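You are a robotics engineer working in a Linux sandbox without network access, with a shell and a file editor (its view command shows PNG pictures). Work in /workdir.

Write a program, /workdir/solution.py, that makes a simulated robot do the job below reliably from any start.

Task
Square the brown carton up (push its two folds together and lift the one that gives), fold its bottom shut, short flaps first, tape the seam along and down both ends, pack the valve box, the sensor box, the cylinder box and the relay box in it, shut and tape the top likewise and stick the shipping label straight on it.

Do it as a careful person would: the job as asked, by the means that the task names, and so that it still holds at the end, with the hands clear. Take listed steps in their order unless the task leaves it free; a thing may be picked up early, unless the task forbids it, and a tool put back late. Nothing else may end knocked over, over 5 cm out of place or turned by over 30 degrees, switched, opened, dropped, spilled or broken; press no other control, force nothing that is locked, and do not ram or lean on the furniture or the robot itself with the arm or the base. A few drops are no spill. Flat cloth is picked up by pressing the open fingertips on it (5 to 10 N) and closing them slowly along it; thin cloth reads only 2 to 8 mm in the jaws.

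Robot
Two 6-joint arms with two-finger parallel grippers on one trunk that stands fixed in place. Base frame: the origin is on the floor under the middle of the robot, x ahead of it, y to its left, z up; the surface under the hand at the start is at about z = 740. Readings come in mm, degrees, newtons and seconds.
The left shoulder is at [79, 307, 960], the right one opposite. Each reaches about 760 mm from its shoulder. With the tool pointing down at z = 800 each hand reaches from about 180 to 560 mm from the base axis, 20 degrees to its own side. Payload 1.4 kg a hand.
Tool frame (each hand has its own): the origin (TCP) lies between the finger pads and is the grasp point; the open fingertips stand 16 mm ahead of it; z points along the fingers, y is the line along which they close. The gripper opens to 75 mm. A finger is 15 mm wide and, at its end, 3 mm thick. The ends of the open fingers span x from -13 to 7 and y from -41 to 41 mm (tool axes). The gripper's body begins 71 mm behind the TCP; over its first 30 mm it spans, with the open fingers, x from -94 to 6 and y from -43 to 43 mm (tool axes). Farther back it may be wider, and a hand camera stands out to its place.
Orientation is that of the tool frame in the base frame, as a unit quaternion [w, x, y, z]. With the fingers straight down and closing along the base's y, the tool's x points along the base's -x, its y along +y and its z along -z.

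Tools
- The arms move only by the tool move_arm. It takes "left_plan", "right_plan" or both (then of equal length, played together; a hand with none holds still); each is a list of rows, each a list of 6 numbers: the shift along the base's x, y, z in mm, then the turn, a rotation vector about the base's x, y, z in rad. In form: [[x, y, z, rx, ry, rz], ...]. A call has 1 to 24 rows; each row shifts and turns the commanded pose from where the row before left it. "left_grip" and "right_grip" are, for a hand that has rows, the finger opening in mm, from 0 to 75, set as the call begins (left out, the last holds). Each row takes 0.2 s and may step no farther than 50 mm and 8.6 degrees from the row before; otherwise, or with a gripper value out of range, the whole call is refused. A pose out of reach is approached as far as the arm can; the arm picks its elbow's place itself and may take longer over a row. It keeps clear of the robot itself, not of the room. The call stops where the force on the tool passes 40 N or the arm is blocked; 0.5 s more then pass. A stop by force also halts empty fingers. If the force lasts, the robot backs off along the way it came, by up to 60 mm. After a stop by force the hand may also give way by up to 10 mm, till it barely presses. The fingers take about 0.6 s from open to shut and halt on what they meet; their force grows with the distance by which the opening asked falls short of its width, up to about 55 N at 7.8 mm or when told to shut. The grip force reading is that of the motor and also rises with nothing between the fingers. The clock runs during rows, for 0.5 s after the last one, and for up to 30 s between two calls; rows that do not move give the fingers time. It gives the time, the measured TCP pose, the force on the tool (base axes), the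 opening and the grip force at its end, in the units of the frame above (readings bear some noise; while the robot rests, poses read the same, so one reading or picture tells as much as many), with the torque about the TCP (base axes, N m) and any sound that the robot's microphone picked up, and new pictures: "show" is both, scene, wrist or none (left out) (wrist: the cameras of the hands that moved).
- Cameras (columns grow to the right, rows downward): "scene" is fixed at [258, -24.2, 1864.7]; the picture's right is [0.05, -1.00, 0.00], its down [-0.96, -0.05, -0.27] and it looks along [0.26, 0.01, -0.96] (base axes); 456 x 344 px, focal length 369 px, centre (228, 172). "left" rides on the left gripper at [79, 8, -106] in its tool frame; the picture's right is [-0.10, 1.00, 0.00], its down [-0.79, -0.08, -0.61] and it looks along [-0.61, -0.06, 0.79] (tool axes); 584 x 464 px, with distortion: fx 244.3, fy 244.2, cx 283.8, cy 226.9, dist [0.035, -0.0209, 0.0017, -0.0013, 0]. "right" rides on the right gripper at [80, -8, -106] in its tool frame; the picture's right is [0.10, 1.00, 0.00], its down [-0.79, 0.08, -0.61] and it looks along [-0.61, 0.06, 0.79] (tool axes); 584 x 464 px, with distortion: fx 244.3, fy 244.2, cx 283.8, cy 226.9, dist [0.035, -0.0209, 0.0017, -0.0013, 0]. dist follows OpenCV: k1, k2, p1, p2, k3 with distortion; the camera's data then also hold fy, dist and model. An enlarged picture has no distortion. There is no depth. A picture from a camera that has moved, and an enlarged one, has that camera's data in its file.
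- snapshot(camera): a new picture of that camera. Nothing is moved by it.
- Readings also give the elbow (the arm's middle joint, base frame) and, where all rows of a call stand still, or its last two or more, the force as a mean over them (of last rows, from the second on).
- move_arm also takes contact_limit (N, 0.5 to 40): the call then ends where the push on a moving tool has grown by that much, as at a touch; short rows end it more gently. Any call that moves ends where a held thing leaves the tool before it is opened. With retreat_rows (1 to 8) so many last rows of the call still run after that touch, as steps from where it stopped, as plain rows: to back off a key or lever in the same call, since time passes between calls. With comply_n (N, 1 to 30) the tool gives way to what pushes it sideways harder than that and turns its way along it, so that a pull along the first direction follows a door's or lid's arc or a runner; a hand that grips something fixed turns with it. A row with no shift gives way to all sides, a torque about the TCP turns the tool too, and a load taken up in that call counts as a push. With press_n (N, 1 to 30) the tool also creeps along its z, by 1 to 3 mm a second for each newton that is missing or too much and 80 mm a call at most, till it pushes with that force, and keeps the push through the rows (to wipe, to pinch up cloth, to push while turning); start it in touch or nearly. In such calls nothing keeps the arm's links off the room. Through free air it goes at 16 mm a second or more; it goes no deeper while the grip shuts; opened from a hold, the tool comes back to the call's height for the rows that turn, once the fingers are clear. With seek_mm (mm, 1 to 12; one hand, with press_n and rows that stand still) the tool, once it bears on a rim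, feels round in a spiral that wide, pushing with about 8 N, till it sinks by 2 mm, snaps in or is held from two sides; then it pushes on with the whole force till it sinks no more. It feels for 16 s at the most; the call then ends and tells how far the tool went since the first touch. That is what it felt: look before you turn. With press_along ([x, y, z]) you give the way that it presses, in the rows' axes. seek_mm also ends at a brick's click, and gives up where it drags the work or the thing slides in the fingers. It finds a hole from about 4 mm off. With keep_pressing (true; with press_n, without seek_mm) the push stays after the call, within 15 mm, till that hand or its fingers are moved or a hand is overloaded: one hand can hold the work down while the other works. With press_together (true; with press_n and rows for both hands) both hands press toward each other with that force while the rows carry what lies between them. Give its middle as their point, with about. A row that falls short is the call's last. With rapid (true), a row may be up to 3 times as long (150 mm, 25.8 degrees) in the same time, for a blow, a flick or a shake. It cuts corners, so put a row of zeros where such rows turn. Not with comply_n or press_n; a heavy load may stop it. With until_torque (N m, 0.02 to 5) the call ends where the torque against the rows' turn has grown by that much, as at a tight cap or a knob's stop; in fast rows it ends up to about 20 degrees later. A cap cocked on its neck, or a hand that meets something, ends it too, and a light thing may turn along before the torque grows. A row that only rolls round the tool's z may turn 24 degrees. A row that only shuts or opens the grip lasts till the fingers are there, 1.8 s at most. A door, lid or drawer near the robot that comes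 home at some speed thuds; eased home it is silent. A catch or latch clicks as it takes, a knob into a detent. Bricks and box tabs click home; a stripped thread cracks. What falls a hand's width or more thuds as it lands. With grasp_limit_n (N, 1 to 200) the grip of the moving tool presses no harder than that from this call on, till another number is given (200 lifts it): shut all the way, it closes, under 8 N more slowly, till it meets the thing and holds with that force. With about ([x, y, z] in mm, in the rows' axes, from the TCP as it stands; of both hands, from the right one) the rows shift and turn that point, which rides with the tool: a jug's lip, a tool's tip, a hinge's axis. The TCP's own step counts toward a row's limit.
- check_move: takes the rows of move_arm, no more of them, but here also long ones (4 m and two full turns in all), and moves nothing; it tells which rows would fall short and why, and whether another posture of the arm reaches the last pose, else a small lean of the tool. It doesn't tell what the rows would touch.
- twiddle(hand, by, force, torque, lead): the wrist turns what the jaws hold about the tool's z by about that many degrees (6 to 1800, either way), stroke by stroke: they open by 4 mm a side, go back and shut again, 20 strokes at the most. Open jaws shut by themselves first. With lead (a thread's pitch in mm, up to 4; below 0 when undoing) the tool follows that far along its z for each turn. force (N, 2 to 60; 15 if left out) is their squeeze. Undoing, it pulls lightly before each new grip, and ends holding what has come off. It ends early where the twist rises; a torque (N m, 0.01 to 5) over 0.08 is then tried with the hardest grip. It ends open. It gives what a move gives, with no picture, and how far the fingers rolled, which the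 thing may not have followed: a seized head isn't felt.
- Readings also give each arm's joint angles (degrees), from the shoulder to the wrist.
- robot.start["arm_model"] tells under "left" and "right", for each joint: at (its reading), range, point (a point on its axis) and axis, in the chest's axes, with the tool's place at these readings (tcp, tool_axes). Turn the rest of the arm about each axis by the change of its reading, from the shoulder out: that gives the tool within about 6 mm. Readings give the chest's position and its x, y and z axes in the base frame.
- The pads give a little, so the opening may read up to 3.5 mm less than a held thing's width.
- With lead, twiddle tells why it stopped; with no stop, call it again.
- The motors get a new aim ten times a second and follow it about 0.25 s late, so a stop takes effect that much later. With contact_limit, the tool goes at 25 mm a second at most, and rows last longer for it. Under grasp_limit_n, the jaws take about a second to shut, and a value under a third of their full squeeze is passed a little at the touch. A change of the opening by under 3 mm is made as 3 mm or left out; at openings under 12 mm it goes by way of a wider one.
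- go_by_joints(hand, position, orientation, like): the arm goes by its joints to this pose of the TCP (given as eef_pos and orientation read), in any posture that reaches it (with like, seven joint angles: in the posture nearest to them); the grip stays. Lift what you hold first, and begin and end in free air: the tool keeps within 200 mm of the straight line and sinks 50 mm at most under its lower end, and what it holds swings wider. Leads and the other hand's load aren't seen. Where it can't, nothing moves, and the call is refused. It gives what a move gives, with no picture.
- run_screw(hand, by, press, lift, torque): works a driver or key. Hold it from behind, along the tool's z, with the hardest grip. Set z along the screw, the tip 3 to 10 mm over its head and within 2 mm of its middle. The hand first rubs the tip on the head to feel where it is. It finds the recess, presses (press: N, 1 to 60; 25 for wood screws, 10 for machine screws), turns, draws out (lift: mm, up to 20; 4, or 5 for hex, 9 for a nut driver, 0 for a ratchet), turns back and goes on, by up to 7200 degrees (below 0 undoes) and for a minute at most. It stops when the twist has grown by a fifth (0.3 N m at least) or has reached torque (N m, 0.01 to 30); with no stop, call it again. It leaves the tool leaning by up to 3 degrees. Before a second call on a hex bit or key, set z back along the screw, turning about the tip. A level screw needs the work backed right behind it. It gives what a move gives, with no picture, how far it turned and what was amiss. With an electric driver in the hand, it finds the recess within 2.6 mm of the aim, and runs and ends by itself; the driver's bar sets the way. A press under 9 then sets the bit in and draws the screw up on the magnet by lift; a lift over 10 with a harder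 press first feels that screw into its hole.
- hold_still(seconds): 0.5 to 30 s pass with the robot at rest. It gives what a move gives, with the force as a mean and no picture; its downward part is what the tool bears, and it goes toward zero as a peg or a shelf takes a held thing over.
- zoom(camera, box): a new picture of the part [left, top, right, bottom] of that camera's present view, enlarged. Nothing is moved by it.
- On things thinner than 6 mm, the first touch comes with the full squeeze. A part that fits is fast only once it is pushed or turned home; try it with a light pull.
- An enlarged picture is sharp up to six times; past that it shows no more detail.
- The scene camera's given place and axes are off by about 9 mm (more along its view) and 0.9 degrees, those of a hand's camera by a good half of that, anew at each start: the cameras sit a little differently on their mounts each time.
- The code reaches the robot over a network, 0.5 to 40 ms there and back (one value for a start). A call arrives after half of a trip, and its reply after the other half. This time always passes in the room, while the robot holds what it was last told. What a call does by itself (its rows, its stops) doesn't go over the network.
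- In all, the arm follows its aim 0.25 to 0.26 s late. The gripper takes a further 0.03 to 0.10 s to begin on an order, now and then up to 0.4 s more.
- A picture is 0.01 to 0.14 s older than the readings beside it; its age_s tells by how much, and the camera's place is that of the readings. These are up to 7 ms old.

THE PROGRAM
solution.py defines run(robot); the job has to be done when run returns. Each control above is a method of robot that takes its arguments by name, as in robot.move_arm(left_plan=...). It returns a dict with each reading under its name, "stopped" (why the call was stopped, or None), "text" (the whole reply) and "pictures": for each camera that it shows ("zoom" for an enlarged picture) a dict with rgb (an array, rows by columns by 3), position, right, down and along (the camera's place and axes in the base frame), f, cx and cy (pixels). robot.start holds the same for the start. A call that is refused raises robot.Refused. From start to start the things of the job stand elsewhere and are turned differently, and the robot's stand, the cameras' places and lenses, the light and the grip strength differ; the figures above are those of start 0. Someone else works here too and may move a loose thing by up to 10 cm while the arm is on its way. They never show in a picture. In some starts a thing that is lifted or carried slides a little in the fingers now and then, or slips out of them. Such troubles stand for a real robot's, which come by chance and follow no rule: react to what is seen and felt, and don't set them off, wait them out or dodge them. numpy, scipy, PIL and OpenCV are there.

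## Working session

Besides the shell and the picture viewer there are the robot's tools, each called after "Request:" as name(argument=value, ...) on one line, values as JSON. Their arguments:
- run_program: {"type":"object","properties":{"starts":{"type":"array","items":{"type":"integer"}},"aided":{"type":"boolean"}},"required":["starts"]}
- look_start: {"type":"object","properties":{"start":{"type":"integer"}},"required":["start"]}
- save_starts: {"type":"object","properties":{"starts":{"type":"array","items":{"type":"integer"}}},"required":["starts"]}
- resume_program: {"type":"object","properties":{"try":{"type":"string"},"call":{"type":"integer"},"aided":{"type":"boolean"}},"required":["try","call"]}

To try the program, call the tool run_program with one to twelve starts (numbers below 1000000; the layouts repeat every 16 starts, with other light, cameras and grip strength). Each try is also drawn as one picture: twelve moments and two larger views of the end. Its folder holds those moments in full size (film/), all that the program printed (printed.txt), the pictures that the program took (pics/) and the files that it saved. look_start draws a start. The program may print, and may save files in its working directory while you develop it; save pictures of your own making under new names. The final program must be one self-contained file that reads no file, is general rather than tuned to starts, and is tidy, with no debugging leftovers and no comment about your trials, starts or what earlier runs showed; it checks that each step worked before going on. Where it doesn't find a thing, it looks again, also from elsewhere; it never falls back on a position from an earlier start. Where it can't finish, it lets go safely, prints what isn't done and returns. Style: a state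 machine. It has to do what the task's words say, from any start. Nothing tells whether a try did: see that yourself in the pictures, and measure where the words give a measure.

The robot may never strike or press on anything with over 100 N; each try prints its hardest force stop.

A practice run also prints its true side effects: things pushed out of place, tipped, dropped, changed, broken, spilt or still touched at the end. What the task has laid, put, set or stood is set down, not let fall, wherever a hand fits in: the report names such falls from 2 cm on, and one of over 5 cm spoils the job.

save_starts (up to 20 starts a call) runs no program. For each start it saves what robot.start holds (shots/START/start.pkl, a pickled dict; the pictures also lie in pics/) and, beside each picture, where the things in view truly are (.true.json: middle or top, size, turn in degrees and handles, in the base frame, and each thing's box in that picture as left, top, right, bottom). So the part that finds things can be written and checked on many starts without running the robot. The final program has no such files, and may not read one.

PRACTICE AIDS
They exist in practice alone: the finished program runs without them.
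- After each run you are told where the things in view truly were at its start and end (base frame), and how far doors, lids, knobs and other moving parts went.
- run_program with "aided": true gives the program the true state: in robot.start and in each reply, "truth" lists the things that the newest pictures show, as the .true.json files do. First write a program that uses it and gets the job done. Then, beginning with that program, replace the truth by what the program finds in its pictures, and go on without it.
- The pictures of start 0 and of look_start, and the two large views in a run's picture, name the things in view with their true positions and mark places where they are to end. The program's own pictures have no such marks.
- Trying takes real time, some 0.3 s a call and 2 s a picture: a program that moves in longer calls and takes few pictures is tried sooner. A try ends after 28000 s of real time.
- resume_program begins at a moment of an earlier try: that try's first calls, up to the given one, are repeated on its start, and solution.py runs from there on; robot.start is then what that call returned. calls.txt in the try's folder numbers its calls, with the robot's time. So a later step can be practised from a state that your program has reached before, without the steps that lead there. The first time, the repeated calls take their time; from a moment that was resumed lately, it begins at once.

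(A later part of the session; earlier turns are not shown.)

```bash
cd /workdir && cat src/e_strokes.py
```

```text
from d_room import *
# ---------------------------------------------------------------- strokes
# Most are given in a work frame: x along the carton to its left end, y toward the robot, z up.

ALONG, NEAR = AHEAD, LEFTWARD
END = HALF_LENGTH + BOARD
FLOOR = 2.5 * BOARD - 2 * HALF_HEIGHT
SHUT = {"left": 0, "right": 0}


def choices(*axes):
    """Every mix of the axes' values, led by a cost that grows with the place of each value in its axis."""
    return [(3.0 * sum(k for k, _ in mix), *(value for _, value in mix)) for mix in itertools.product(*map(enumerate, axes))]


def in_step(moments):
    return {hand: [moment[hand] for moment in moments] for hand in moments[0]}


def piece(ways, first, last=None):
    return {hand: way[first:last] for hand, way in ways.items()}


def pointing(lean, azimuth):
    """The direction that leans from straight down toward that azimuth."""
    return toward(-UP, toward(ALONG, NEAR, azimuth), lean)


def touching(p, into, z, x, newtons=0.0):
    """The shut fingertips pressing at p on a face."""
    R = frame(ZERO, z, x)[:3, :3]
    bulge = 8.5 * abs(R[:, 0] @ into) + 3 * abs(R[:, 1] @ into)
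    return Push(pose(p - bulge * into, R) @ pose(vec(1.5, 0, 0) - TIP), newtons * into)


# ---- taking, setting down and dragging; a grip is the tool's pose in the thing's frame

def grips(thing):
    leans = choices(thing.holds(), (0, 15, -15, 28, -28, 40, -38, 48))
    return [(cost, frame(hold, toward(-UP, -x, lean), x=x)) for cost, hold, lean in leans for x in (AHEAD, -AHEAD)]


def taking(thing, offers, spare=26.0):
    """Down on a thing with one of the (cost, hand, grip) offered; if the jaws come askew, they turn it as they shut."""
    def make(hand, grip, skew, cant):
        T = turned(grip, rad(vec(cant, 0, skew)), grip[:3, 3])
        return {hand: [shifted(T, 45 * UP - 20 * T[:3, 2]), shifted(T, 25 * UP), T, shifted(T, 45 * UP)]}
    options = [(cost + 0.5 * abs(skew) + 1.5 * abs(cant), hand, grip, skew, cant)
               for cost, hand, grip in offers for skew in (0, 8, -8, 16, -16, 24, -24) for cant in (0, 12, -12)]
    return Stroke(f"take the {thing.name}", thing.T, options, make, dict.fromkeys(SIDE, min(thing.width + spare, 75)), touch=(thing.name, "table"))


def setting_down(thing, hand, grip, spots):
    def make(spot):
        return {hand: [shifted(spot @ grip, 45 * UP), shifted(spot @ grip, -2 * UP), shifted(spot @ grip, 55 * UP)]}
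    return Stroke(f"set the {thing.name} down", pose(), spots, make, {hand: thing.width + 18}, ("table",), (thing.name,))


def dragging(tool, moves, newtons, drag):
    """Fingers that come down, press, and take along through these moves what lies under them."""
    way = [move @ tool for move in moves]
    pulls = [drag * level(b[:3, 3] - a[:3, 3] + 1e-3) for a, b in zip([tool] + way, way)]
    return ([shifted(tool, 35 * UP), tool, Push(tool, -newtons * UP)] + [Push(T, pull - newtons * UP) for T, pull in zip(way, pulls)]
            + [Push(way[-1], -newtons * UP), way[-1], shifted(way[-1], 45 * UP)])


def sliding(carton, goal):
    def make(hand, offset, lean, azimuth):
        x = toward(AHEAD, LEFTWARD, azimuth)
        tool = touching(apply(carton.T, vec(offset, 6, 0)), -UP, toward(-UP, -x, lean), x).pose
        return {hand: dragging(tool, [blend(carton.T, goal, t) @ inv(carton.T) for t in (0.1, 0.5, 1)], 8, 4)}
    options = [(*o, azimuth) for o in choices(("right", "left"), (0, 40), (0, 15, -15, 28)) for azimuth in range(0, 360, 30)]
    return Stroke("slide the flat carton", pose(), options, make, dict.fromkeys(SIDE, 75), touch=("carton", "table"))


# ---- squaring up, standing and turning the carton

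BESIDE, OVERBENT = 14.0, 172.0
AT_GOAL = -11  # the moments of squaring from this one on lie at its goal


def on_fold(hand, p, lean, away, force=ZERO):
    """The foremost corner of the shut fingertips at p, facing the other hand."""
    inward = -SIDE[hand] * ALONG
    corner = vec(7, -3 * SIDE[hand], 16)
    T = frame(p, rx(-rad(away)) @ toward(-UP, inward, lean), x=rx(-rad(away)) @ (NEAR + 0.2 * inward))
    return Push(T @ pose(-corner), force, corner)


def squaring(carton, goal):
    """Down beside the folds, against them and round to square; then along to the goal and far past square, since it springs back by half.

    Until the right wall is steep, a fingertip would slide down it, so the side of the finger bears on its upper edge.
    """
    drift = inv(carton.fold()) @ goal

    def make(left_lean, left_away, right_lean, right_away):
        def moment(degrees, newtons, out=0.0, up=0.0):
            lifted = np.interp(degrees, (70, 95), (0, 1))
            leans = np.interp(degrees, (95, 130), (left_lean, 62)), np.interp(degrees, (10, 82, 112, 135, 160), (0, right_lean, 45, 45, 20))
            left = vec(15 * lifted * np.tan(rad(degrees - 90)), 0, BOARD + 15 * lifted)
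            edge = vec(-2 * HALF_LENGTH - BOARD * np.sin(rad(degrees)), 0, BOARD) + 2 * HALF_WIDTH * toward(-ALONG, UP, degrees)
            right = edge + np.interp(degrees, (16, 70), (4, 14)) * toward(-UP, ALONG, min(leans[1], 90 - degrees))
            force = newtons * unit(left - right)
            down = 5 * (1 - lifted) if newtons else 0
            return {"left": on_fold("left", left + vec(out, 0, up), leans[0], left_away, vec(-force[0], 0, -down)),
                    "right": on_fold("right", right + vec(-out, 0, up), leans[1], right_away, force)}

        def alone(degrees, newtons, *off):
            return {"left": on_fold("left", vec(130, 0, 125), 55, left_away),
                    "right": moment(degrees, 0, *off)["right"]._replace(force=newtons * toward(-UP, ALONG, 90 - degrees / 2))}
        first = max(carton.squareness, 2)
        arc = [m for m in ((3, 23), (6, 28), (10, 26), (16, 18), (25, 11), (40, 6), (58, 4), (70, 4), (82, 4), (95, 4)) if m[0] > first]
        here = in_step([moment(*m) for m in ((first, 0, BESIDE, 30), (first, 0, BESIDE), (first, 4), *arc)])
        there = [moment(100, 4), moment(116, 4), moment(134, 4), {**alone(136, 4), "left": moment(134, 0, 100, 50)["left"]}]
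        there = in_step(there + [alone(*m) for m in ((136, 4), (150, 4), (OVERBENT, 4), (135, 0), (108, 0), (80, 0), (80, 0, 25, 30))])
        return {h: here[h] + placed(drift, there[h]) for h in SIDE}
    options = choices((38, 28), (12, 26, 38), (4, 12), (8, 22))
    return Stroke("square the carton", carton.fold(), options, make, SHUT, ("table",), ("carton",))


def standing(carton, spot):
    """The left hand pinches the uppermost bottom flap and stands the carton on its top flaps."""
    def make(dip, skew, along):
        a = carton.angles[0]
        edge = HALF_WIDTH * vec(-np.cos(a), np.sin(a), 0) + vec(along, BOARD + 1, 18 - HINGE["back"] - FLAP)
        pinch = frame(edge, toward(UP, -AHEAD, skew), x=AHEAD + UP)
        dipped = turned(pinch, rad(dip) * AHEAD, edge)
        flight = carton.flight(spot)[1:]
        return {"left": [carton.T @ shifted(dipped, -50 * rx(rad(dip)) @ UP), carton.T @ dipped,
                         *(T @ pinch for T in flight), flight[-1] @ shifted(pinch, -30 * UP - 35 * pinch[:3, 2])]}
    options = choices((5, 0, 10, 15), (45, 55, 35, 62), (15, 35))
    return Stroke("stand the carton up", pose(), options, make, {"left": 44}, ignore=("carton",))


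def turning(carton, spot):
    """Both hands press on the end walls and carry the carton to the spot, rolling it on by a quarter."""
    middle = pose(carton.p, rz(carton.yaw))
    moves = [T @ inv(carton.T) @ middle for T in carton.flight(spot)]

    def way(hand, lean, slope):
        inward = -SIDE[hand] * ALONG
        corner = vec(-11 if hand == "left" else 7, 0, 16)
        T = frame(-END * inward, toward(inward, toward(-NEAR, -UP, slope), lean), x=-SIDE[hand] * inward) @ pose(-corner)
        off, press = shifted(T, -24 * inward), Push(T, 7 * inward, corner)
        spin = np.linspace(0, rad(36) * (hand == "right"), len(moves))
        frames = [move @ pose(R=rx(-angle)) for move, angle in zip(moves, spin)]
        return placed(middle, [off, T, press]) + [placed(W, [press])[0] for W in frames] + placed(frames[-1], [T, off])

    def make(*aims):
        return {"left": way("left", *aims[:2]), "right": way("right", *aims[2:])}
    options = choices((28, 35, 39), (45, 60, 30), (52, 60), (30, 15, 45))
    return Stroke("turn the carton", pose(), options, make, {"left": 50, "right": 0}, ignore=("carton",))


# ---- flaps

def on_flap(out, half, hinge, degrees, radius, newtons, z, x):
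    """The shut fingertips on the outside of a flap that is folded in so far."""
    face = toward(out, UP, degrees)
    p = (half + BOARD / 2) * out + (hinge - HALF_HEIGHT) * UP + radius * toward(UP, -out, degrees) + BOARD / 2 * face
    return touching(p, -face, z, x, newtons)


def folding_short_flaps(carton):
    """Each hand in turn folds the flap on its side, while the other one backs the opposite wall."""
    def make(left_lean, azimuth, right_lean, away):
        def aim(hand, degrees):
            steeper = 0.14 * max(degrees, 0)
            return ((pointing(left_lean - steeper, azimuth), -toward(ALONG, NEAR, azimuth)) if hand == "left"
                    else (pointing(right_lean - steeper, 0) - away * NEAR, NEAR))

        def moment(hand, degrees, newtons):
            out = SIDE[hand] * ALONG
            fold = on_flap(out, HALF_LENGTH, HINGE[hand], degrees, 63, newtons, *aim(hand, degrees))
            back = touching(-(END + 20 * (degrees < 0)) * out - 20 * UP, out, *aim(OTHER[hand], 0), max(-fold.force @ out, 0))
            return {hand: fold._replace(force=fold.force - 0.2 * newtons * UP), OTHER[hand]: back}
        steps = ((-22, 0), (0, 0), (10, 4.5), (35, 5.5), (60, 5.5), (88, 5.5), (112, 5.5), (90, 0), (55, 0), (20, 0), (-22, 0))
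        return in_step([moment(hand, *step) for hand in SIDE for step in steps])
    options = choices((55, 62, 48), (180, 190, 170), (45, 37), (0.5, 0.35, 0.7))
    return Stroke("fold the short flaps", carton.lid(), options, make, SHUT, ("carton",), ("carton left", "carton right"))


def creasing(carton, wall):
    """Down over a folded short flap and its wall with open jaws, then out to the wall."""
    def make(lean, across):
        steps = ((100, 48), (100, 0), (103, -42), (109, -42))
        return {"right": [fingertips(vec(s * SIDE[wall], across, z), pointing(lean, -90), x=NEAR) for s, z in steps]}
    return Stroke("crease a short flap", carton.lid(), choices((0, 8, 16), (32, 24)), make, {"right": 66}, ignore=(f"carton {wall}",))


def folding_long_flaps(carton):
    def make(lean, azimuth, roll):
        def moment(degrees, newtons):
            aims = {"left": (pointing(52, azimuth), ALONG), "right": (pointing(lean, -70), toward(ALONG, NEAR, roll))}
            return {h: on_flap(-SIDE[h] * NEAR, HALF_WIDTH, HINGE["front"], degrees, 62, newtons, *aims[h]) for h in SIDE}
        return in_step([moment(*m) for m in ((-26, 0), (0, 0), (15, 7), (30, 8), (50, 8), (70, 8), (90, 8), (60, 0), (20, 0))])
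    options = choices((40, 48, 32), (171, 155, 178), (110, 130, 90))
    return Stroke("fold the long flaps", carton.lid(), options, make, SHUT, ignore=("carton",))


def holding_shut(carton):
    """The left hand's open fingers shut both long flaps and hold them."""
    def make(lean):
        return {"left": [touching(vec(62, 0, z), -UP, pointing(lean, 180), ALONG, newtons) for z, newtons in ((72, 0), (32, 6), (0, 16))]}
    return Stroke("hold the flaps shut", carton.lid(), choices((45, 53, 37)), make, {"left": 60}, ignore=("carton",))


def steadying(carton):
    """The left hand bears on the far flap, beside the gun."""
    def make(along, lean, azimuth):
        steps = ((30, 0), (0, 0), (0, 18))
        return {"left": [touching(vec(along, -56, z), -UP, pointing(lean, azimuth), UP, newtons) for z, newtons in steps]}
    options = choices((70, 45), (55, 62), (130, 145))
    return Stroke("steady the carton", carton.lid(), options, make, {"left": 30}, ignore=("carton",))


# ---- tape: moments are (along, height, the handle's slope, push along, push up) of the roller's axis

BY_WALL = END + ROLLER_RADIUS
UP_AND_OVER = [(-BY_WALL - 25, -58, 95), (-BY_WALL, -58, 95, 5, 0), (-BY_WALL, -14, 95, 5, 0), (-BY_WALL, 0, 93, 2.5, 1),
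               (-END - 6, 16, 90), (-END + 6, ROLLER_RADIUS + 2, 90), (-END + 8, ROLLER_RADIUS, 90, 0, -7), (-14, ROLLER_RADIUS, 85, 0, -7)]
LEAN_FORWARD = [(0, ROLLER_RADIUS, 36, 0, -7)]
ON_TO_THE_END = [(92, ROLLER_RADIUS, 36, 0, -7)]
DOWN_THE_END = [(END, 11, 36, 0, -5), (BY_WALL - 1, 2, 36, 0, -2), (BY_WALL, -12, 36, -3, -1), (BY_WALL, -30, 36, -4.5, -1), (BY_WALL, -66, 36, -4.5, 0)]
CUT = [(BY_WALL, -65, 58, -4.5, 0)]
AWAY = [(BY_WALL + 10, -63, 58), (BY_WALL + 45, -50, 55)]
OFF = [(BY_WALL + 70, 45, 50)]


def taping_grips(gun):
    return [(cost, "right", frame(gun.holds()[0], toward(-UP, AHEAD, lean), x=AHEAD)) for cost, lean in choices((15, 25))]


def taping(carton, grasp, moments):
    """The roller along the seam; grasp is the gun in the tool frame."""
    def gun_at(s, z, slope, along=0.0, up=0.0):
        gun = frame(vec(s, 0, z), NEAR, x=-toward(ALONG, UP, slope)) @ pose(-ROLLER)
        return Push(gun @ inv(grasp), vec(along, 0, up), apply(grasp, ROLLER))

    def make(_):
        return {"right": [gun_at(*moment) for moment in moments]}
    return Stroke("tape the seam", carton.lid(), choices((0,)), make, {}, ignore=("carton", "tape gun"))


# ---- packing

class Berth(NamedTuple):
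    """Where a box goes in the lid's frame: it comes down at the first place across and is slid through the others."""
    along: float
    across: tuple
    floor: float = FLOOR


# The hand cannot reach the floor by the near wall, so the sensor box shoves the valve box there.
BERTHS = {"valve box": Berth(0, (12, 19)), "sensor box": Berth(0, (-42, 9, -48)),
          "cylinder box": Berth(-15, (-3,)), "relay box": Berth(0, (-40, -47), FLOOR + BOXES["sensor box"][3])}
HAND_FITS = -6.0  # where the TCP lies along the carton when the hand and its camera are midway between the short flaps


def packing_grips(box):
    grip = frame(box.hold(HAND_FITS - BERTHS[box.name].along), -UP, x=AHEAD)
    return [(0, "right", pose(R=rz(turn)) @ grip) for turn in (0, np.pi)]


def reaching_in(across):
    """The way to point at that place on the floor, with the palm clear of the far wall and the wrist of the far flap."""
    return pointing(np.interp(across, (-48, -20, 19), (15, 8, 5)), -90)


def packing(carton, box):
    berth, middle = BERTHS[box.name], box.grasp[:3, 3]
    along = np.clip(berth.along - middle[0], HAND_FITS - 4, HAND_FITS + 4)

    def at(across, lift):
        z = reaching_in(across)
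        return frame(vec(along, across, berth.floor + box.half[2] - box.half[1] * z[1] + lift), z, x=ALONG) @ pose(-middle[2] * UP)

    def make(lean):
        over, inside = (frame(vec(along, across, z), pointing(lean + 4, -90), x=ALONG) for across, z in ((0, FLAP + 45), (berth.across[0] / 2, 10)))
        down = at(berth.across[-1], 1)
        return {"right": [over, inside, at(berth.across[0], 38), *(at(across, 8) for across in berth.across), down, down @ pose(-35 * UP), inside, over]}
    return Stroke(f"pack the {box.name}", carton.lid(), choices((0, 8)), make, {}, ignore=("carton", "table", *BOXES))


def in_the_sweep(box, wall):
    """How far a packed box reaches into the way that this wall's short flap takes when it is creased."""
    T = box.stowed
    depth = HINGE[wall] - HALF_HEIGHT - T[2, 3] - box.half[2]
    free = HALF_LENGTH - np.sqrt(max(FLAP ** 2 - depth ** 2, 0))
    return SIDE[wall] * T[0, 3] + np.abs(T[0, :3]) @ box.half - free


def nudging(carton, box, distance):
    """Shut fingers reach in between the short flaps and drag a packed box along."""
    T = box.stowed

    def make(_):
        tool = fingertips(vec(4 - distance / 2, T[1, 3], T[2, 3] + box.half[2]), pointing(T[1, 3] / 4, 90), x=ALONG)
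        way = dragging(tool, [pose(t * distance * ALONG) for t in (0.2, 1)], 6, 2)
        clear = pose((tool[2, 3] - FLAP) * UP)
        return {"right": [way[0] @ clear, *way, way[-1] @ clear]}
    return Stroke(f"shift the {box.name}", carton.lid(), choices((0,)), make, {"right": 0}, ignore=("carton",))


# ---- label

LABEL_PLACE = pose(vec(0, 41, 0), rz(np.pi))
LABEL_PINCH = vec(15 - LABEL[0], 0, 0)


def label_grip(dip, skew, roll):
    return frame(LABEL_PINCH, toward(toward(AHEAD, LEFTWARD, skew), -UP, dip), y=roll * UP) @ pose(vec(3, 0, 0) - TIP)


def peeling(feeder, carton):
    """Jaws over and under the label's free end, then up and away; the last pose only shows that it can be laid."""
    label = feeder.T @ feeder.offered()

    def make(dip, skew, roll):
        T = label_grip(dip, skew, roll)
        back = -level(T[:3, 2])
        laid = inv(label) @ carton.lid() @ LABEL_PLACE @ shifted(T, 30 * UP)
        return {"left": [shifted(T, 42 * back), T, shifted(T, 5 * back + 15 * UP), shifted(T, 25 * back + 70 * UP), laid]}
    options = choices((15, 20, 10, 25), (0, -15, -30, 15, -45, 30, -55), (1, -1))
    return Stroke("peel the label", label, options, make, {"left": 30}, touch=("feeder",))


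def labelling(carton, label):
    """The left hand lays the label, the right one presses its far end, the left slides out and the right dabs the rest down."""
    lid, tool = carton.lid(), label.T @ inv(label.grasp)
    flat = pose(apply(label.T, LABEL_PINCH), rz(label.yaw)) @ pose(-LABEL_PINCH)
    laid = LABEL_PLACE @ inv(flat) @ tool

    def make(lean, azimuth, roll):
        def dab(s, z, newtons=0):
            return touching(vec(s, LABEL_PLACE[1, 3], z), -UP, pointing(lean, azimuth), toward(ALONG, NEAR, roll), newtons)
        left = [shifted(laid, vec(s, 0, z)) for s, z in ((-3, 55), (-3, 30), (0, 7), (0, 7), (0, 7), (30, 9), (110, 50))]
        right = [dab(-115, 45), dab(-100, 40), dab(-32, 25), dab(-32, 0), dab(-32, 0, 7), dab(-32, 0, 7), dab(-32, 0, 7), dab(-32, 15)]
        right += [goal for s in (-5, 20, 42) for goal in (dab(s, 15), dab(s, 0), dab(s, 0, 7), dab(s, 15))]
        return {"left": left, "right": right + [dab(30, 50)]}
    options = choices((25, 35, 15), (-60, -30, -90), (135, 90, 180))
    return Stroke("lay the label", lid, options, make, {"right": 0}, ignore=("carton",))
```

```bash
cd /workdir && cat src/a_geometry.py src/b_arms.py src/d_room.py
```

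```text
import copy
import functools
import itertools
from collections import Counter
from typing import Callable, NamedTuple

import cv2
import numpy as np
from scipy import ndimage
from scipy.linalg import block_diag
from scipy.spatial import ConvexHull
from scipy.spatial.transform import Rotation

# ---------------------------------------------------------------- geometry (mm, base frame)

rad, deg, norm = np.radians, np.degrees, np.linalg.norm
ZERO = np.zeros(3)
AHEAD, LEFTWARD, UP = np.eye(3)
TABLE = 740.0


class Trouble(Exception):
    """A step did not work."""


def require(condition, complaint):
    if not condition:
        raise Trouble(complaint)


def vec(*a):
    return np.array(a, float)


def unit(v):
    return np.asarray(v, float) / norm(v)


def level(v):
    return unit(vec(v[0], v[1], 0))


def cross(a, b):
    return vec(a[1] * b[2] - a[2] * b[1], a[2] * b[0] - a[0] * b[2], a[0] * b[1] - a[1] * b[0])


def wrap(angle, period=2 * np.pi):
    return (angle + period / 2) % period - period / 2


def heading(v):
    return np.arctan2(v[1], v[0])


def toward(a, b, degrees):
    """The direction a, turned by that many degrees toward b, which stands square to it."""
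    return np.cos(rad(degrees)) * a + np.sin(rad(degrees)) * b


def rot(turn):
    return cv2.Rodrigues(np.asarray(turn, float))[0]


def rx(a):
    c, s = np.cos(a), np.sin(a)
    return np.array([[1, 0, 0], [0, c, -s], [0, s, c]])


def ry(a):
    c, s = np.cos(a), np.sin(a)
    return np.array([[c, 0, s], [0, 1, 0], [-s, 0, c]])


def rz(a):
    c, s = np.cos(a), np.sin(a)
    return np.array([[c, -s, 0], [s, c, 0], [0, 0, 1]])


def pose(p=ZERO, R=None):
    T = np.eye(4)
    T[:3, 3] = p
    if R is not None:
        T[:3, :3] = R
    return T


def frame(p, z, x=None, y=None):
    """The pose at p with that z, and its x (or y) as near as can be to the one given."""
    z = unit(z)
    x = cross(y, z) if x is None else x
    x = unit(x - z * (x @ z))
    return pose(p, np.column_stack([x, cross(z, x), z]))


def inv(T):
    return pose(-T[:3, :3].T @ T[:3, 3], T[:3, :3].T)


def apply(T, p):
    return np.asarray(p, float) @ T[:3, :3].T + T[:3, 3]


def shifted(T, d):
    return pose(T[:3, 3] + d, T[:3, :3])


def turned(T, turn, about):
    return pose(about, rot(turn)) @ pose(-about) @ T


def turn_between(A, B):
    return Rotation.from_matrix(B[:3, :3] @ A[:3, :3].T).as_rotvec()


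def blend(A, B, t):
    return pose(A[:3, 3] + t * (B[:3, 3] - A[:3, 3]), rot(t * turn_between(A, B)) @ A[:3, :3])


def span(A, B, mm, degrees):
    """How many steps of that size lie between two poses."""
    return max(norm(B[:3, 3] - A[:3, 3]) / mm, deg(norm(turn_between(A, B))) / degrees)


def fractions(steps):
    n = max(1, int(np.ceil(steps)))
    return np.arange(1, n + 1) / n
from a_geometry import *
# ---------------------------------------------------------------- the arms

SIDE = {"left": 1.0, "right": -1.0}
OTHER = {"left": "right", "right": "left"}
NOMINAL_BASE = {hand: vec(60, 300 * side, 960) for hand, side in SIDE.items()}
BASE = dict(NOMINAL_BASE)  # set right as the cameras learn where the arms truly stand
Q_LOW = rad([-148, -88, 2, -88, 2, -118])
Q_HIGH = rad([173, 118, 175, 88, 178, 118])
UPPER, FORE, FORE_BEND, WRIST = 264.0, np.hypot(245, 60), np.arctan2(60, 245), 74.0
TCP_OFFSET = vec(44, 0, 166.3)
TOOL_AT_ZERO = ry(np.pi / 2)
TIP = vec(0, 0, 16)
STIFFNESS = vec(80, 80, 80, 10, 10, 10)  # N m per rad
FRICTION_LAG = rad([0.2, 0.75, 0.65, 0.62, 0.44, 0.4])


def chain(hand, q):
    """Elbow, two wrist points and the tool pose for six joint angles."""
    s = SIDE[hand]
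    R = rz(-s * q[0])
    shoulder = BASE[hand] + 20 * R[:, 0]
    R = R @ ry(q[1])
    elbow = shoulder + UPPER * R[:, 2]
    R = R @ ry(q[2] - np.pi / 2)
    wrist = elbow + R @ vec(245, 0, 60)
    R = R @ ry(q[3])
    knuckle = wrist + WRIST * R[:, 0]
    R = R @ rz(s * (q[4] - np.pi / 2)) @ rx(-s * q[5]) @ TOOL_AT_ZERO
    return elbow, wrist, knuckle, pose(knuckle + R @ TCP_OFFSET, R)


def fk(hand, q):
    return chain(hand, q)[-1]


def ik(hand, T):
    """Joint angles for a tool pose, and their distance (rad) from the nearest limit; below 0 is out of reach."""
    s = SIDE[hand]
    w = T[:3, 3] - T[:3, :3] @ TCP_OFFSET - BASE[hand]
    swing = heading(w)
    M = rz(-swing) @ T[:3, :3] @ TOOL_AT_ZERO.T
    pitch = wrap(np.arctan2(-M[2, 0], M[0, 0]) - np.pi / 2) + np.pi / 2
    yaw = np.arcsin(min(1, max(-1, M[1, 0])))
    roll = np.arctan2(-M[1, 2], M[1, 1])
    r = np.hypot(w[0], w[1]) - 20 - WRIST * np.cos(pitch)
    z = w[2] + WRIST * np.sin(pitch)
    c = (r * r + z * z - UPPER ** 2 - FORE ** 2) / (2 * UPPER * FORE)
    bend = np.arccos(min(1, max(-1, c)))
    lean = np.arctan2(r, z) - np.arctan2(FORE * np.sin(bend), UPPER + FORE * np.cos(bend))
    elbow = bend + FORE_BEND
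    q = vec(-s * swing, lean, elbow, pitch - lean - elbow + np.pi / 2, np.pi / 2 + s * yaw, -s * roll)
    return q, min((q - Q_LOW).min(), (Q_HIGH - q).min(), 0.5 * (bend - 0.25) if c < 1 else 0.875 - c)


def joint_twists(hand, q):
    """How the hand moves (shift of the origin, turn) per rad of each joint."""
    s = SIDE[hand]
    elbow, wrist, knuckle, T = chain(hand, q)
    base, R = BASE[hand], rz(-s * q[0])
    axes = [-s * UP, R[:, 1], R[:, 1], R[:, 1], s * cross(knuckle - wrist, R[:, 1]) / WRIST, -s * T[:3, 2]]
    return np.hstack([np.cross([base, base + 20 * R[:, 0], elbow, wrist, knuckle, knuckle], axes), axes]).T


def jacobian(hand, q, point):
    """Motion (mm per rad of each joint) of a point given in the tool frame."""
    twists = joint_twists(hand, q)
    return twists[:3] + np.cross(twists[3:].T, apply(fk(hand, q), point)).T


def fingertips(p, z, x=None, y=None):
    """The tool pose that has the fingertips at p."""
    return frame(p, z, x, y) @ pose(-TIP)


class Push(NamedTuple):
    """A tool pose, with the force that a point of the tool is to exert there."""
    pose: np.ndarray
    force: np.ndarray = ZERO
    at: np.ndarray = TIP


def as_push(goal):
    return goal if isinstance(goal, Push) else Push(goal)


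def placed(W, way):
    return [Push(W @ goal.pose, W[:3, :3] @ goal.force, goal.at) for goal in map(as_push, way)]


class Arms:
    """Drives the soft arms, allowing for their joints' offsets, give and friction."""

    def __init__(self, robot):
        BASE.update(NOMINAL_BASE)
        self.robot = robot
        self.offset = {h: np.zeros(6) for h in SIDE}
        self.lead = {h: np.zeros(6) for h in SIDE}
        self.trim = {h: np.zeros(6) for h in SIDE}
        self.weight = {h: (0.0, ZERO) for h in SIDE}
        self.reply = robot.start
        self.sent, self.goal = {}, {}
        for hand in SIDE:
            self.start_afresh(hand)

    def reading(self, hand):
        w, x, y, z = self.reply[hand + "_orientation"]
        return pose(self.reply[hand + "_eef_pos"], Rotation.from_quat([x, y, z, w]).as_matrix())

    def angles(self, hand):
        return rad(np.delete(self.reply[hand + "_joint angles"], 2))

    def q(self, hand):
        return self.angles(hand) + self.offset[hand]

    def now(self, hand):
        return fk(hand, self.q(hand))

    def tip(self, hand):
        return apply(self.now(hand), TIP)

    def opening(self, hand):
        return self.reply[hand + "_opening"]

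    def aim(self, hand):
        return self.goal[hand].pose

    def lag(self, hand):
        """What the hand's working point falls short of its goal."""
        goal = self.goal[hand]
        return apply(goal.pose, goal.at) - apply(self.now(hand), goal.at)

    def start_afresh(self, hand):
        """Takes it that the hand, free of outside force, has got to where it was told."""
        self.sent[hand] = ik(hand, shifted(self.reading(hand), BASE[hand] - NOMINAL_BASE[hand]))[0] + self.lead[hand]
        self.ease(hand)

    def ease(self, hand):
        self.goal[hand] = Push(self.now(hand))

    def give(self, hand, q, force, at):
        """How far the joints give under that force."""
        return jacobian(hand, q, at).T @ force / 1000 / STIFFNESS

    def allowance(self, hand, q):
        newtons, at = self.weight[hand]
        return self.give(hand, q, newtons * UP, at) + self.lead[hand] + self.trim[hand] - self.offset[hand]

    def exerted(self, hand, at=TIP):
        """The force that this point of the tool exerts, from how far the joints have given."""
        q = self.q(hand)
        given = self.sent[hand] - self.allowance(hand, q) - q
        return np.linalg.lstsq(np.array([self.give(hand, q, e, at) / FRICTION_LAG for e in np.eye(3)]).T, given / FRICTION_LAG, rcond=None)[0]

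    def command(self, hand, goal):
        """The joint angles to ask for, so that the tool gets to the goal."""
        q, margin = ik(hand, goal.pose)
        before, margin_before = ik(hand, self.aim(hand))
        require(margin > min(margin_before, 0) - 0.05, f"the {hand} arm cannot reach")
        self.lead[hand] = np.clip(self.lead[hand] + 8 * (q - before), -FRICTION_LAG, FRICTION_LAG)
        self.goal[hand] = goal
        q = np.clip(q + self.give(hand, q, goal.force, goal.at) + self.allowance(hand, q), Q_LOW, Q_HIGH)
        q[2] = max(q[2], FORE_BEND + 0.2)
        return q

    def play(self, paths, grip=None, rapid=False, **options):
        """Plays goals, a row for each, both hands in step."""
        limit = (90, 24) if rapid else (49, 8.4)
        rows = {h: [] for h in paths}
        sent, kept = dict(self.sent), (dict(self.goal), dict(self.lead))
        try:
            for k in range(max(map(len, paths.values()))):
                asked = {h: self.command(h, as_push(path[min(k, len(path) - 1)])) for h, path in paths.items()}
                legs = {h: (fk(h, sent[h]), fk(h, asked[h])) for h in paths}
                n = len(fractions(max(span(*leg, *limit) for leg in legs.values())))
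                for h, (A, B) in legs.items():
                    rows[h] += [(np.r_[B[:3, 3] - A[:3, 3], turn_between(A, B)] / n).tolist()] * n
                sent.update(asked)
        except Trouble:
            self.goal, self.lead = kept
            raise
        self.sent = sent
        options.update({h + "_grip": float(opening) for h, opening in (grip or {}).items()}, **({"rapid": True} if rapid else {}))
        self.heard = ""
        for first in range(0, max(map(len, rows.values())), 24):
            self.reply = self.robot.move_arm(**{h + "_plan": r[first:first + 24] for h, r in rows.items()}, **options)
            text = self.reply["text"]
            self.heard += "".join(line for line in text.splitlines() if line.startswith("heard"))
            if self.reply["stopped"] or "out of reach" in text:
                for hand in paths:
                    self.lead[hand] = np.zeros(6)
                    self.start_afresh(hand)
                raise Trouble(f"the arm was stopped ({self.reply['stopped'] or 'out of reach'})")

    def move(self, goals, mm=30, degrees=6, **options):
        """Moves straight through the goals, by about that much a row."""
        goals = {h: [as_push(g) for g in (way if isinstance(way, list) else [way])] for h, way in goals.items()}
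        paths = {h: [self.goal[h]] for h in goals}
        for k in range(max(map(len, goals.values()))):
            legs = {h: (paths[h][-1], way[min(k, len(way) - 1)]) for h, way in goals.items()}
            steps = max(max(span(a.pose, b.pose, mm, degrees), norm(b.force - a.force) / 5) for a, b in legs.values())
            for h, (a, b) in legs.items():
                at = b.at if b.force.any() else a.at
                paths[h] += [Push(blend(a.pose, b.pose, t), a.force + t * (b.force - a.force), at) for t in fractions(steps)[:-1]] + [b]
        self.play({h: path[1:] for h, path in paths.items()}, **options)

    def grip(self, hand, opening, newtons=200):
        self.play({hand: [self.goal[hand]]}, {hand: opening}, grasp_limit_n=newtons)
        return self.opening(hand)

    def settle(self, goals, within=2.5):
        """Goes on to goals close by, taking out what the hands, in free air, fell short of their last ones."""
        for hand in goals:
            self.trim[hand] = self.trim[hand] + np.clip(self.sent[hand] - self.allowance(hand, self.q(hand)) - self.q(hand), -0.03, 0.03)
        if any(span(self.now(h), way[-1].pose, within, within / 2) > 1 for h, way in goals.items()):
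            self.move(goals)
from c_things import *
# ---------------------------------------------------------------- keeping clear of things

# The hand as balls (x, y, z, radius) in the tool frame.
FINGER = np.array([[2, 1, 12, 4], [-7, 1, 12, 4], [0, 1, -5, 6], [-20, 1, -5, 6], [-3, 4, -26, 9], [-38, 4, -28, 9]]
                  + [[x, 7, -56, 14] for x in (-8, -45, -80)], float)
PALM = np.array([[x, y, -80, 15] for x in (-8, -44, -80) for y in (-29, 29)]
                + [[-44, 0, -105, 30], [-44, 0, -135, 30], [-44, 0, -166, 33],
                   [12, 0, -124, 8], [32, 0, -124, 8], [54, 0, -124, 8], [86, 0, -121, 19]], float)
SWEEP = vec(450, 450, 400, 250, 180, 120)  # mm that the hand moves per rad of each joint


def arm_balls(hand, q, opening):
    """The arm as balls; those of the fingers come first."""
    elbow, wrist, knuckle, T = chain(hand, q)
    finger = FINGER + vec(0, opening / 2, 0, 0)
    balls = np.vstack([finger, finger * vec(1, -1, 1, 1), PALM])
    balls[:, :3] = apply(T, balls[:, :3])
    motor = knuckle + 68 * cross(knuckle - wrist, rz(-SIDE[hand] * q[0])[:, 1]) / WRIST
    links = [[*motor, 38], [*wrist, 38], [*elbow, 48]]
    links += [[*(wrist + t * (elbow - wrist)), 32 + 14 * t] for t in (0.2, 0.4, 0.6, 0.8)]
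    return np.vstack([balls, links])


def moved_balls(T, balls):
    return np.column_stack([apply(T, balls[:, :3]), balls[:, 3]])


def ball_gap(a, b):
    return (norm(a[:, None, :3] - b[None, :, :3], axis=2) - a[:, None, 3] - b[None, :, 3]).min()


def block_gaps(poses, halves, balls):
    """The distance of each ball (columns) from each block (rows)."""
    d = np.abs((balls[None, :, :3] - poses[:, None, :3, 3]) @ poses[:, :3, :3]) - halves[:, None]
    return norm(np.maximum(d, 0), axis=2) + np.minimum(d.max(2), 0) - balls[:, 3]


class Room:
    """Blocks (name, pose, half sizes) to keep clear of; the fingers may touch those named in touch."""

    def __init__(self, blocks, touch=(), ignore=()):
        self.names, poses, halves = zip(*(b for b in blocks if not b[0].startswith(ignore)))
        self.poses, self.halves = np.array(poses), np.array(halves)
        self.touched = [k for k, name in enumerate(self.names) if name.startswith(touch)]

    def arrays(self):
        return self.poses, self.halves

    def gap(self, balls):
        gaps = block_gaps(self.poses, self.halves, balls)
        gaps[self.touched, :2 * len(FINGER)] = np.inf
        return gaps.min()


class Stroke(NamedTuple):
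    """Something for the hands to do: make turns any of the (cost, ...) options into their ways in the work frame."""
    what: str
    frame: np.ndarray
    options: list
    make: Callable
    grip: dict
    touch: tuple = ()
    ignore: tuple = ()

    def ways(self, option):
        return {hand: placed(self.frame, way) for hand, way in self.make(*option).items()}


class Mover:
    """Chooses and drives paths that are in reach and clear of the room and of the other arm."""

    def __init__(self, arms, world):
        self.arms, self.world = arms, world
        self.shapes = {thing.name: thing.balls() for thing in world.things}
        self.dice = np.random.default_rng(0)

    def balls(self, hand, q=None, opening=None):
        q = self.arms.q(hand) if q is None else q
        balls = arm_balls(hand, q, self.arms.opening(hand) if opening is None else opening)
        load = self.world.held(hand)
        return np.vstack([balls, moved_balls(fk(hand, q) @ load.grasp, self.shapes[load.name])]) if load else balls

    def slack(self, ways, room, grip, rest=(), enough=-np.inf):
        """The least room (mm) for the arms along these ways; a degree short of a joint's limit counts as 2 mm."""
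        least, joints = np.inf, {h: [] for h in ways}
        for hand, way in ways.items():
            for goal in way:
                q, margin = ik(hand, goal.pose)
                joints[hand].append(q)
                least = min(least, 2 * deg(margin) - (30 if margin < 0 else 0))
                if least < enough:
                    return least
        for k in range(max(map(len, ways.values()))):
            both = [arm_balls(h, qs[min(k, len(qs) - 1)], grip.get(h, self.arms.opening(h))) for h, qs in joints.items()]
            least = min(least, *map(room.gap, both))
            if len(both) + len(rest) == 2:
                least = min(least, ball_gap(*both, *rest) - 10)
            if least < enough:
                break
        return least

    def best(self, stroke, need=0.0, plenty=20.0, rest=(), ignore=()):
        """The stroke's option that leaves the most room less its cost; None if none leaves enough."""
        room = Room(self.world.blocks(), stroke.touch, stroke.ignore + ignore)
        top, chosen = -np.inf, None
        for cost, *option in sorted(stroke.options, key=lambda o: o[0]):
            if plenty - cost <= top:
                break
            slack = self.slack(stroke.ways(option), room, stroke.grip, rest, max(top + cost, need))
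            if slack >= need and min(slack, plenty) - cost > top:
                top, chosen = min(slack, plenty) - cost, option
        return chosen

    def can(self, stroke, need=5.0, ignore=()):
        return self.best(stroke, need, need, ignore=ignore) is not None

    def choose(self, stroke, rest=()):
        chosen = self.best(stroke, 5, rest=rest) or self.best(stroke, -4, rest=rest)
        require(chosen is not None, f"no clear way to {stroke.what}")
        return chosen

    def swept(self, stroke, ignore):
        """Blocks round those parts of the arms that come near the table in a stroke."""
        option = self.best(stroke, -np.inf, ignore=ignore)
        balls = np.vstack([self.balls(h, ik(h, goal.pose)[0], stroke.grip[h]) for h, way in stroke.ways(option).items() for goal in way])
        return [("arm", pose(ball[:3]), np.full(3, ball[3] + 8)) for ball in balls if ball[2] - ball[3] < TABLE + 50]

    def route(self, goals, room, openings):
        """Joint waypoints (hands by joints) that take these hands to their goals together, or None."""
        hands = list(goals)
        rest = [self.balls(h) for h in SIDE if h not in goals]
        first = np.array([ik(h, self.arms.aim(h))[0] for h in hands])
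        last = np.array([ik(h, goals[h])[0] for h in hands])

        def room_at(qs):
            both = [self.balls(h, q, openings[h]) for h, q in zip(hands, qs)]
            return np.array([*map(room.gap, both), ball_gap(*both, *rest) - 10]), np.array([b[0, :3] for b in both])

        ends = [room_at(first), room_at(last)]

        def clear(a, b):
            for t in self.dice.permutation(fractions(np.abs((b - a) * SWEEP).sum(1).max() / 25 + 1)):
                gaps, tips = room_at(a + t * (b - a))
                wanted = 25.0
                for end_gaps, end_tips in ends:
                    away = norm(tips - end_tips, axis=1)
                    wanted = np.minimum(wanted, end_gaps - 3 + 0.15 * np.r_[away, away.min()])
                if (gaps < wanted).any():
                    return False
            return True

        def near(qs, spread):
            found = []
            for hand, q in zip(hands, qs):
                T = fk(hand, q)
                shift = self.dice.normal(0, spread / 2, 3) + self.dice.uniform(0, spread) * UP - self.dice.uniform(0, spread) * T[:3, 2]
                found.append(ik(hand, shifted(T, shift))[0] + self.dice.normal(0, spread / 500, 6) * vec(0, 0, 0, 1, 1, 1))
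            return np.clip(found, Q_LOW + vec(0.1, 0.1, 0.5, 0.1, 0.15, 0.1), Q_HIGH - 0.15)

        if clear(first, last):
            return [first, last]
        for spread in (50, 100, 160, 240, 320)[:5 if rest else 2]:
            ways = [[first, near(first + t * (last - first), spread), last] for t in self.dice.uniform(0, 1, 25)]
            ways += [[first, near(first, spread), near(last, spread), last] for _ in range(45 if rest else 10)]
            for way in sorted(ways, key=lambda w: norm(np.diff(w, axis=0) * SWEEP, axis=2).sum()):
                if all(clear(a, b) for a, b in zip(way, way[1:])):
                    return way
        return None

    def travel(self, goals, grip=None, ignore=()):
        """Takes the hands through free air to their goals: together if that is clear, else in turn."""
        grip = grip or {}
        goals = {h: T for h, T in goals.items() if h in grip or span(T, self.arms.aim(h), 1, 1) > 1}
        if not goals:
            return
        require(all(ik(h, T)[1] > -0.02 for h, T in goals.items()), "a hand's goal is out of reach")
        room = Room(self.world.blocks(), ignore=ignore)
        openings = {h: max(self.arms.opening(h), grip.get(h, 0)) for h in goals}
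        for hands in dict.fromkeys([tuple(goals), *((h,) for h in goals)]):
            way = self.route({h: goals[h] for h in hands}, room, openings)
            if way is not None:
                self.drive(hands, way, {h: grip[h] for h in hands if h in grip})
                if len(hands) < len(goals):
                    self.travel({h: T for h, T in goals.items() if h not in hands}, grip, ignore)
                return
        raise Trouble("no clear route for the arm")

    def drive(self, hands, way, grip):
        loaded = any(map(self.world.held, hands))
        pace = (40, 7.5) if loaded else (60, 15)
        paths = {h: [] for h in hands}
        for a, b in zip(way, way[1:]):
            marks = [[fk(h, q) for h, q in zip(hands, a + t * (b - a))] for t in np.linspace(0, 1, 5)]
            steps = sum(max(span(A, B, *pace) for A, B in zip(u, v)) for u, v in zip(marks, marks[1:]))
            for t in fractions(steps + 0.7):
                for h, q in zip(hands, a + (t - 0.1 * np.sin(2 * np.pi * t)) * (b - a)):
                    paths[h].append(fk(h, q))
        for h in hands:
            self.arms.trim[h] = np.zeros(6)
        self.arms.play(paths, grip, rapid=not loaded)
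```

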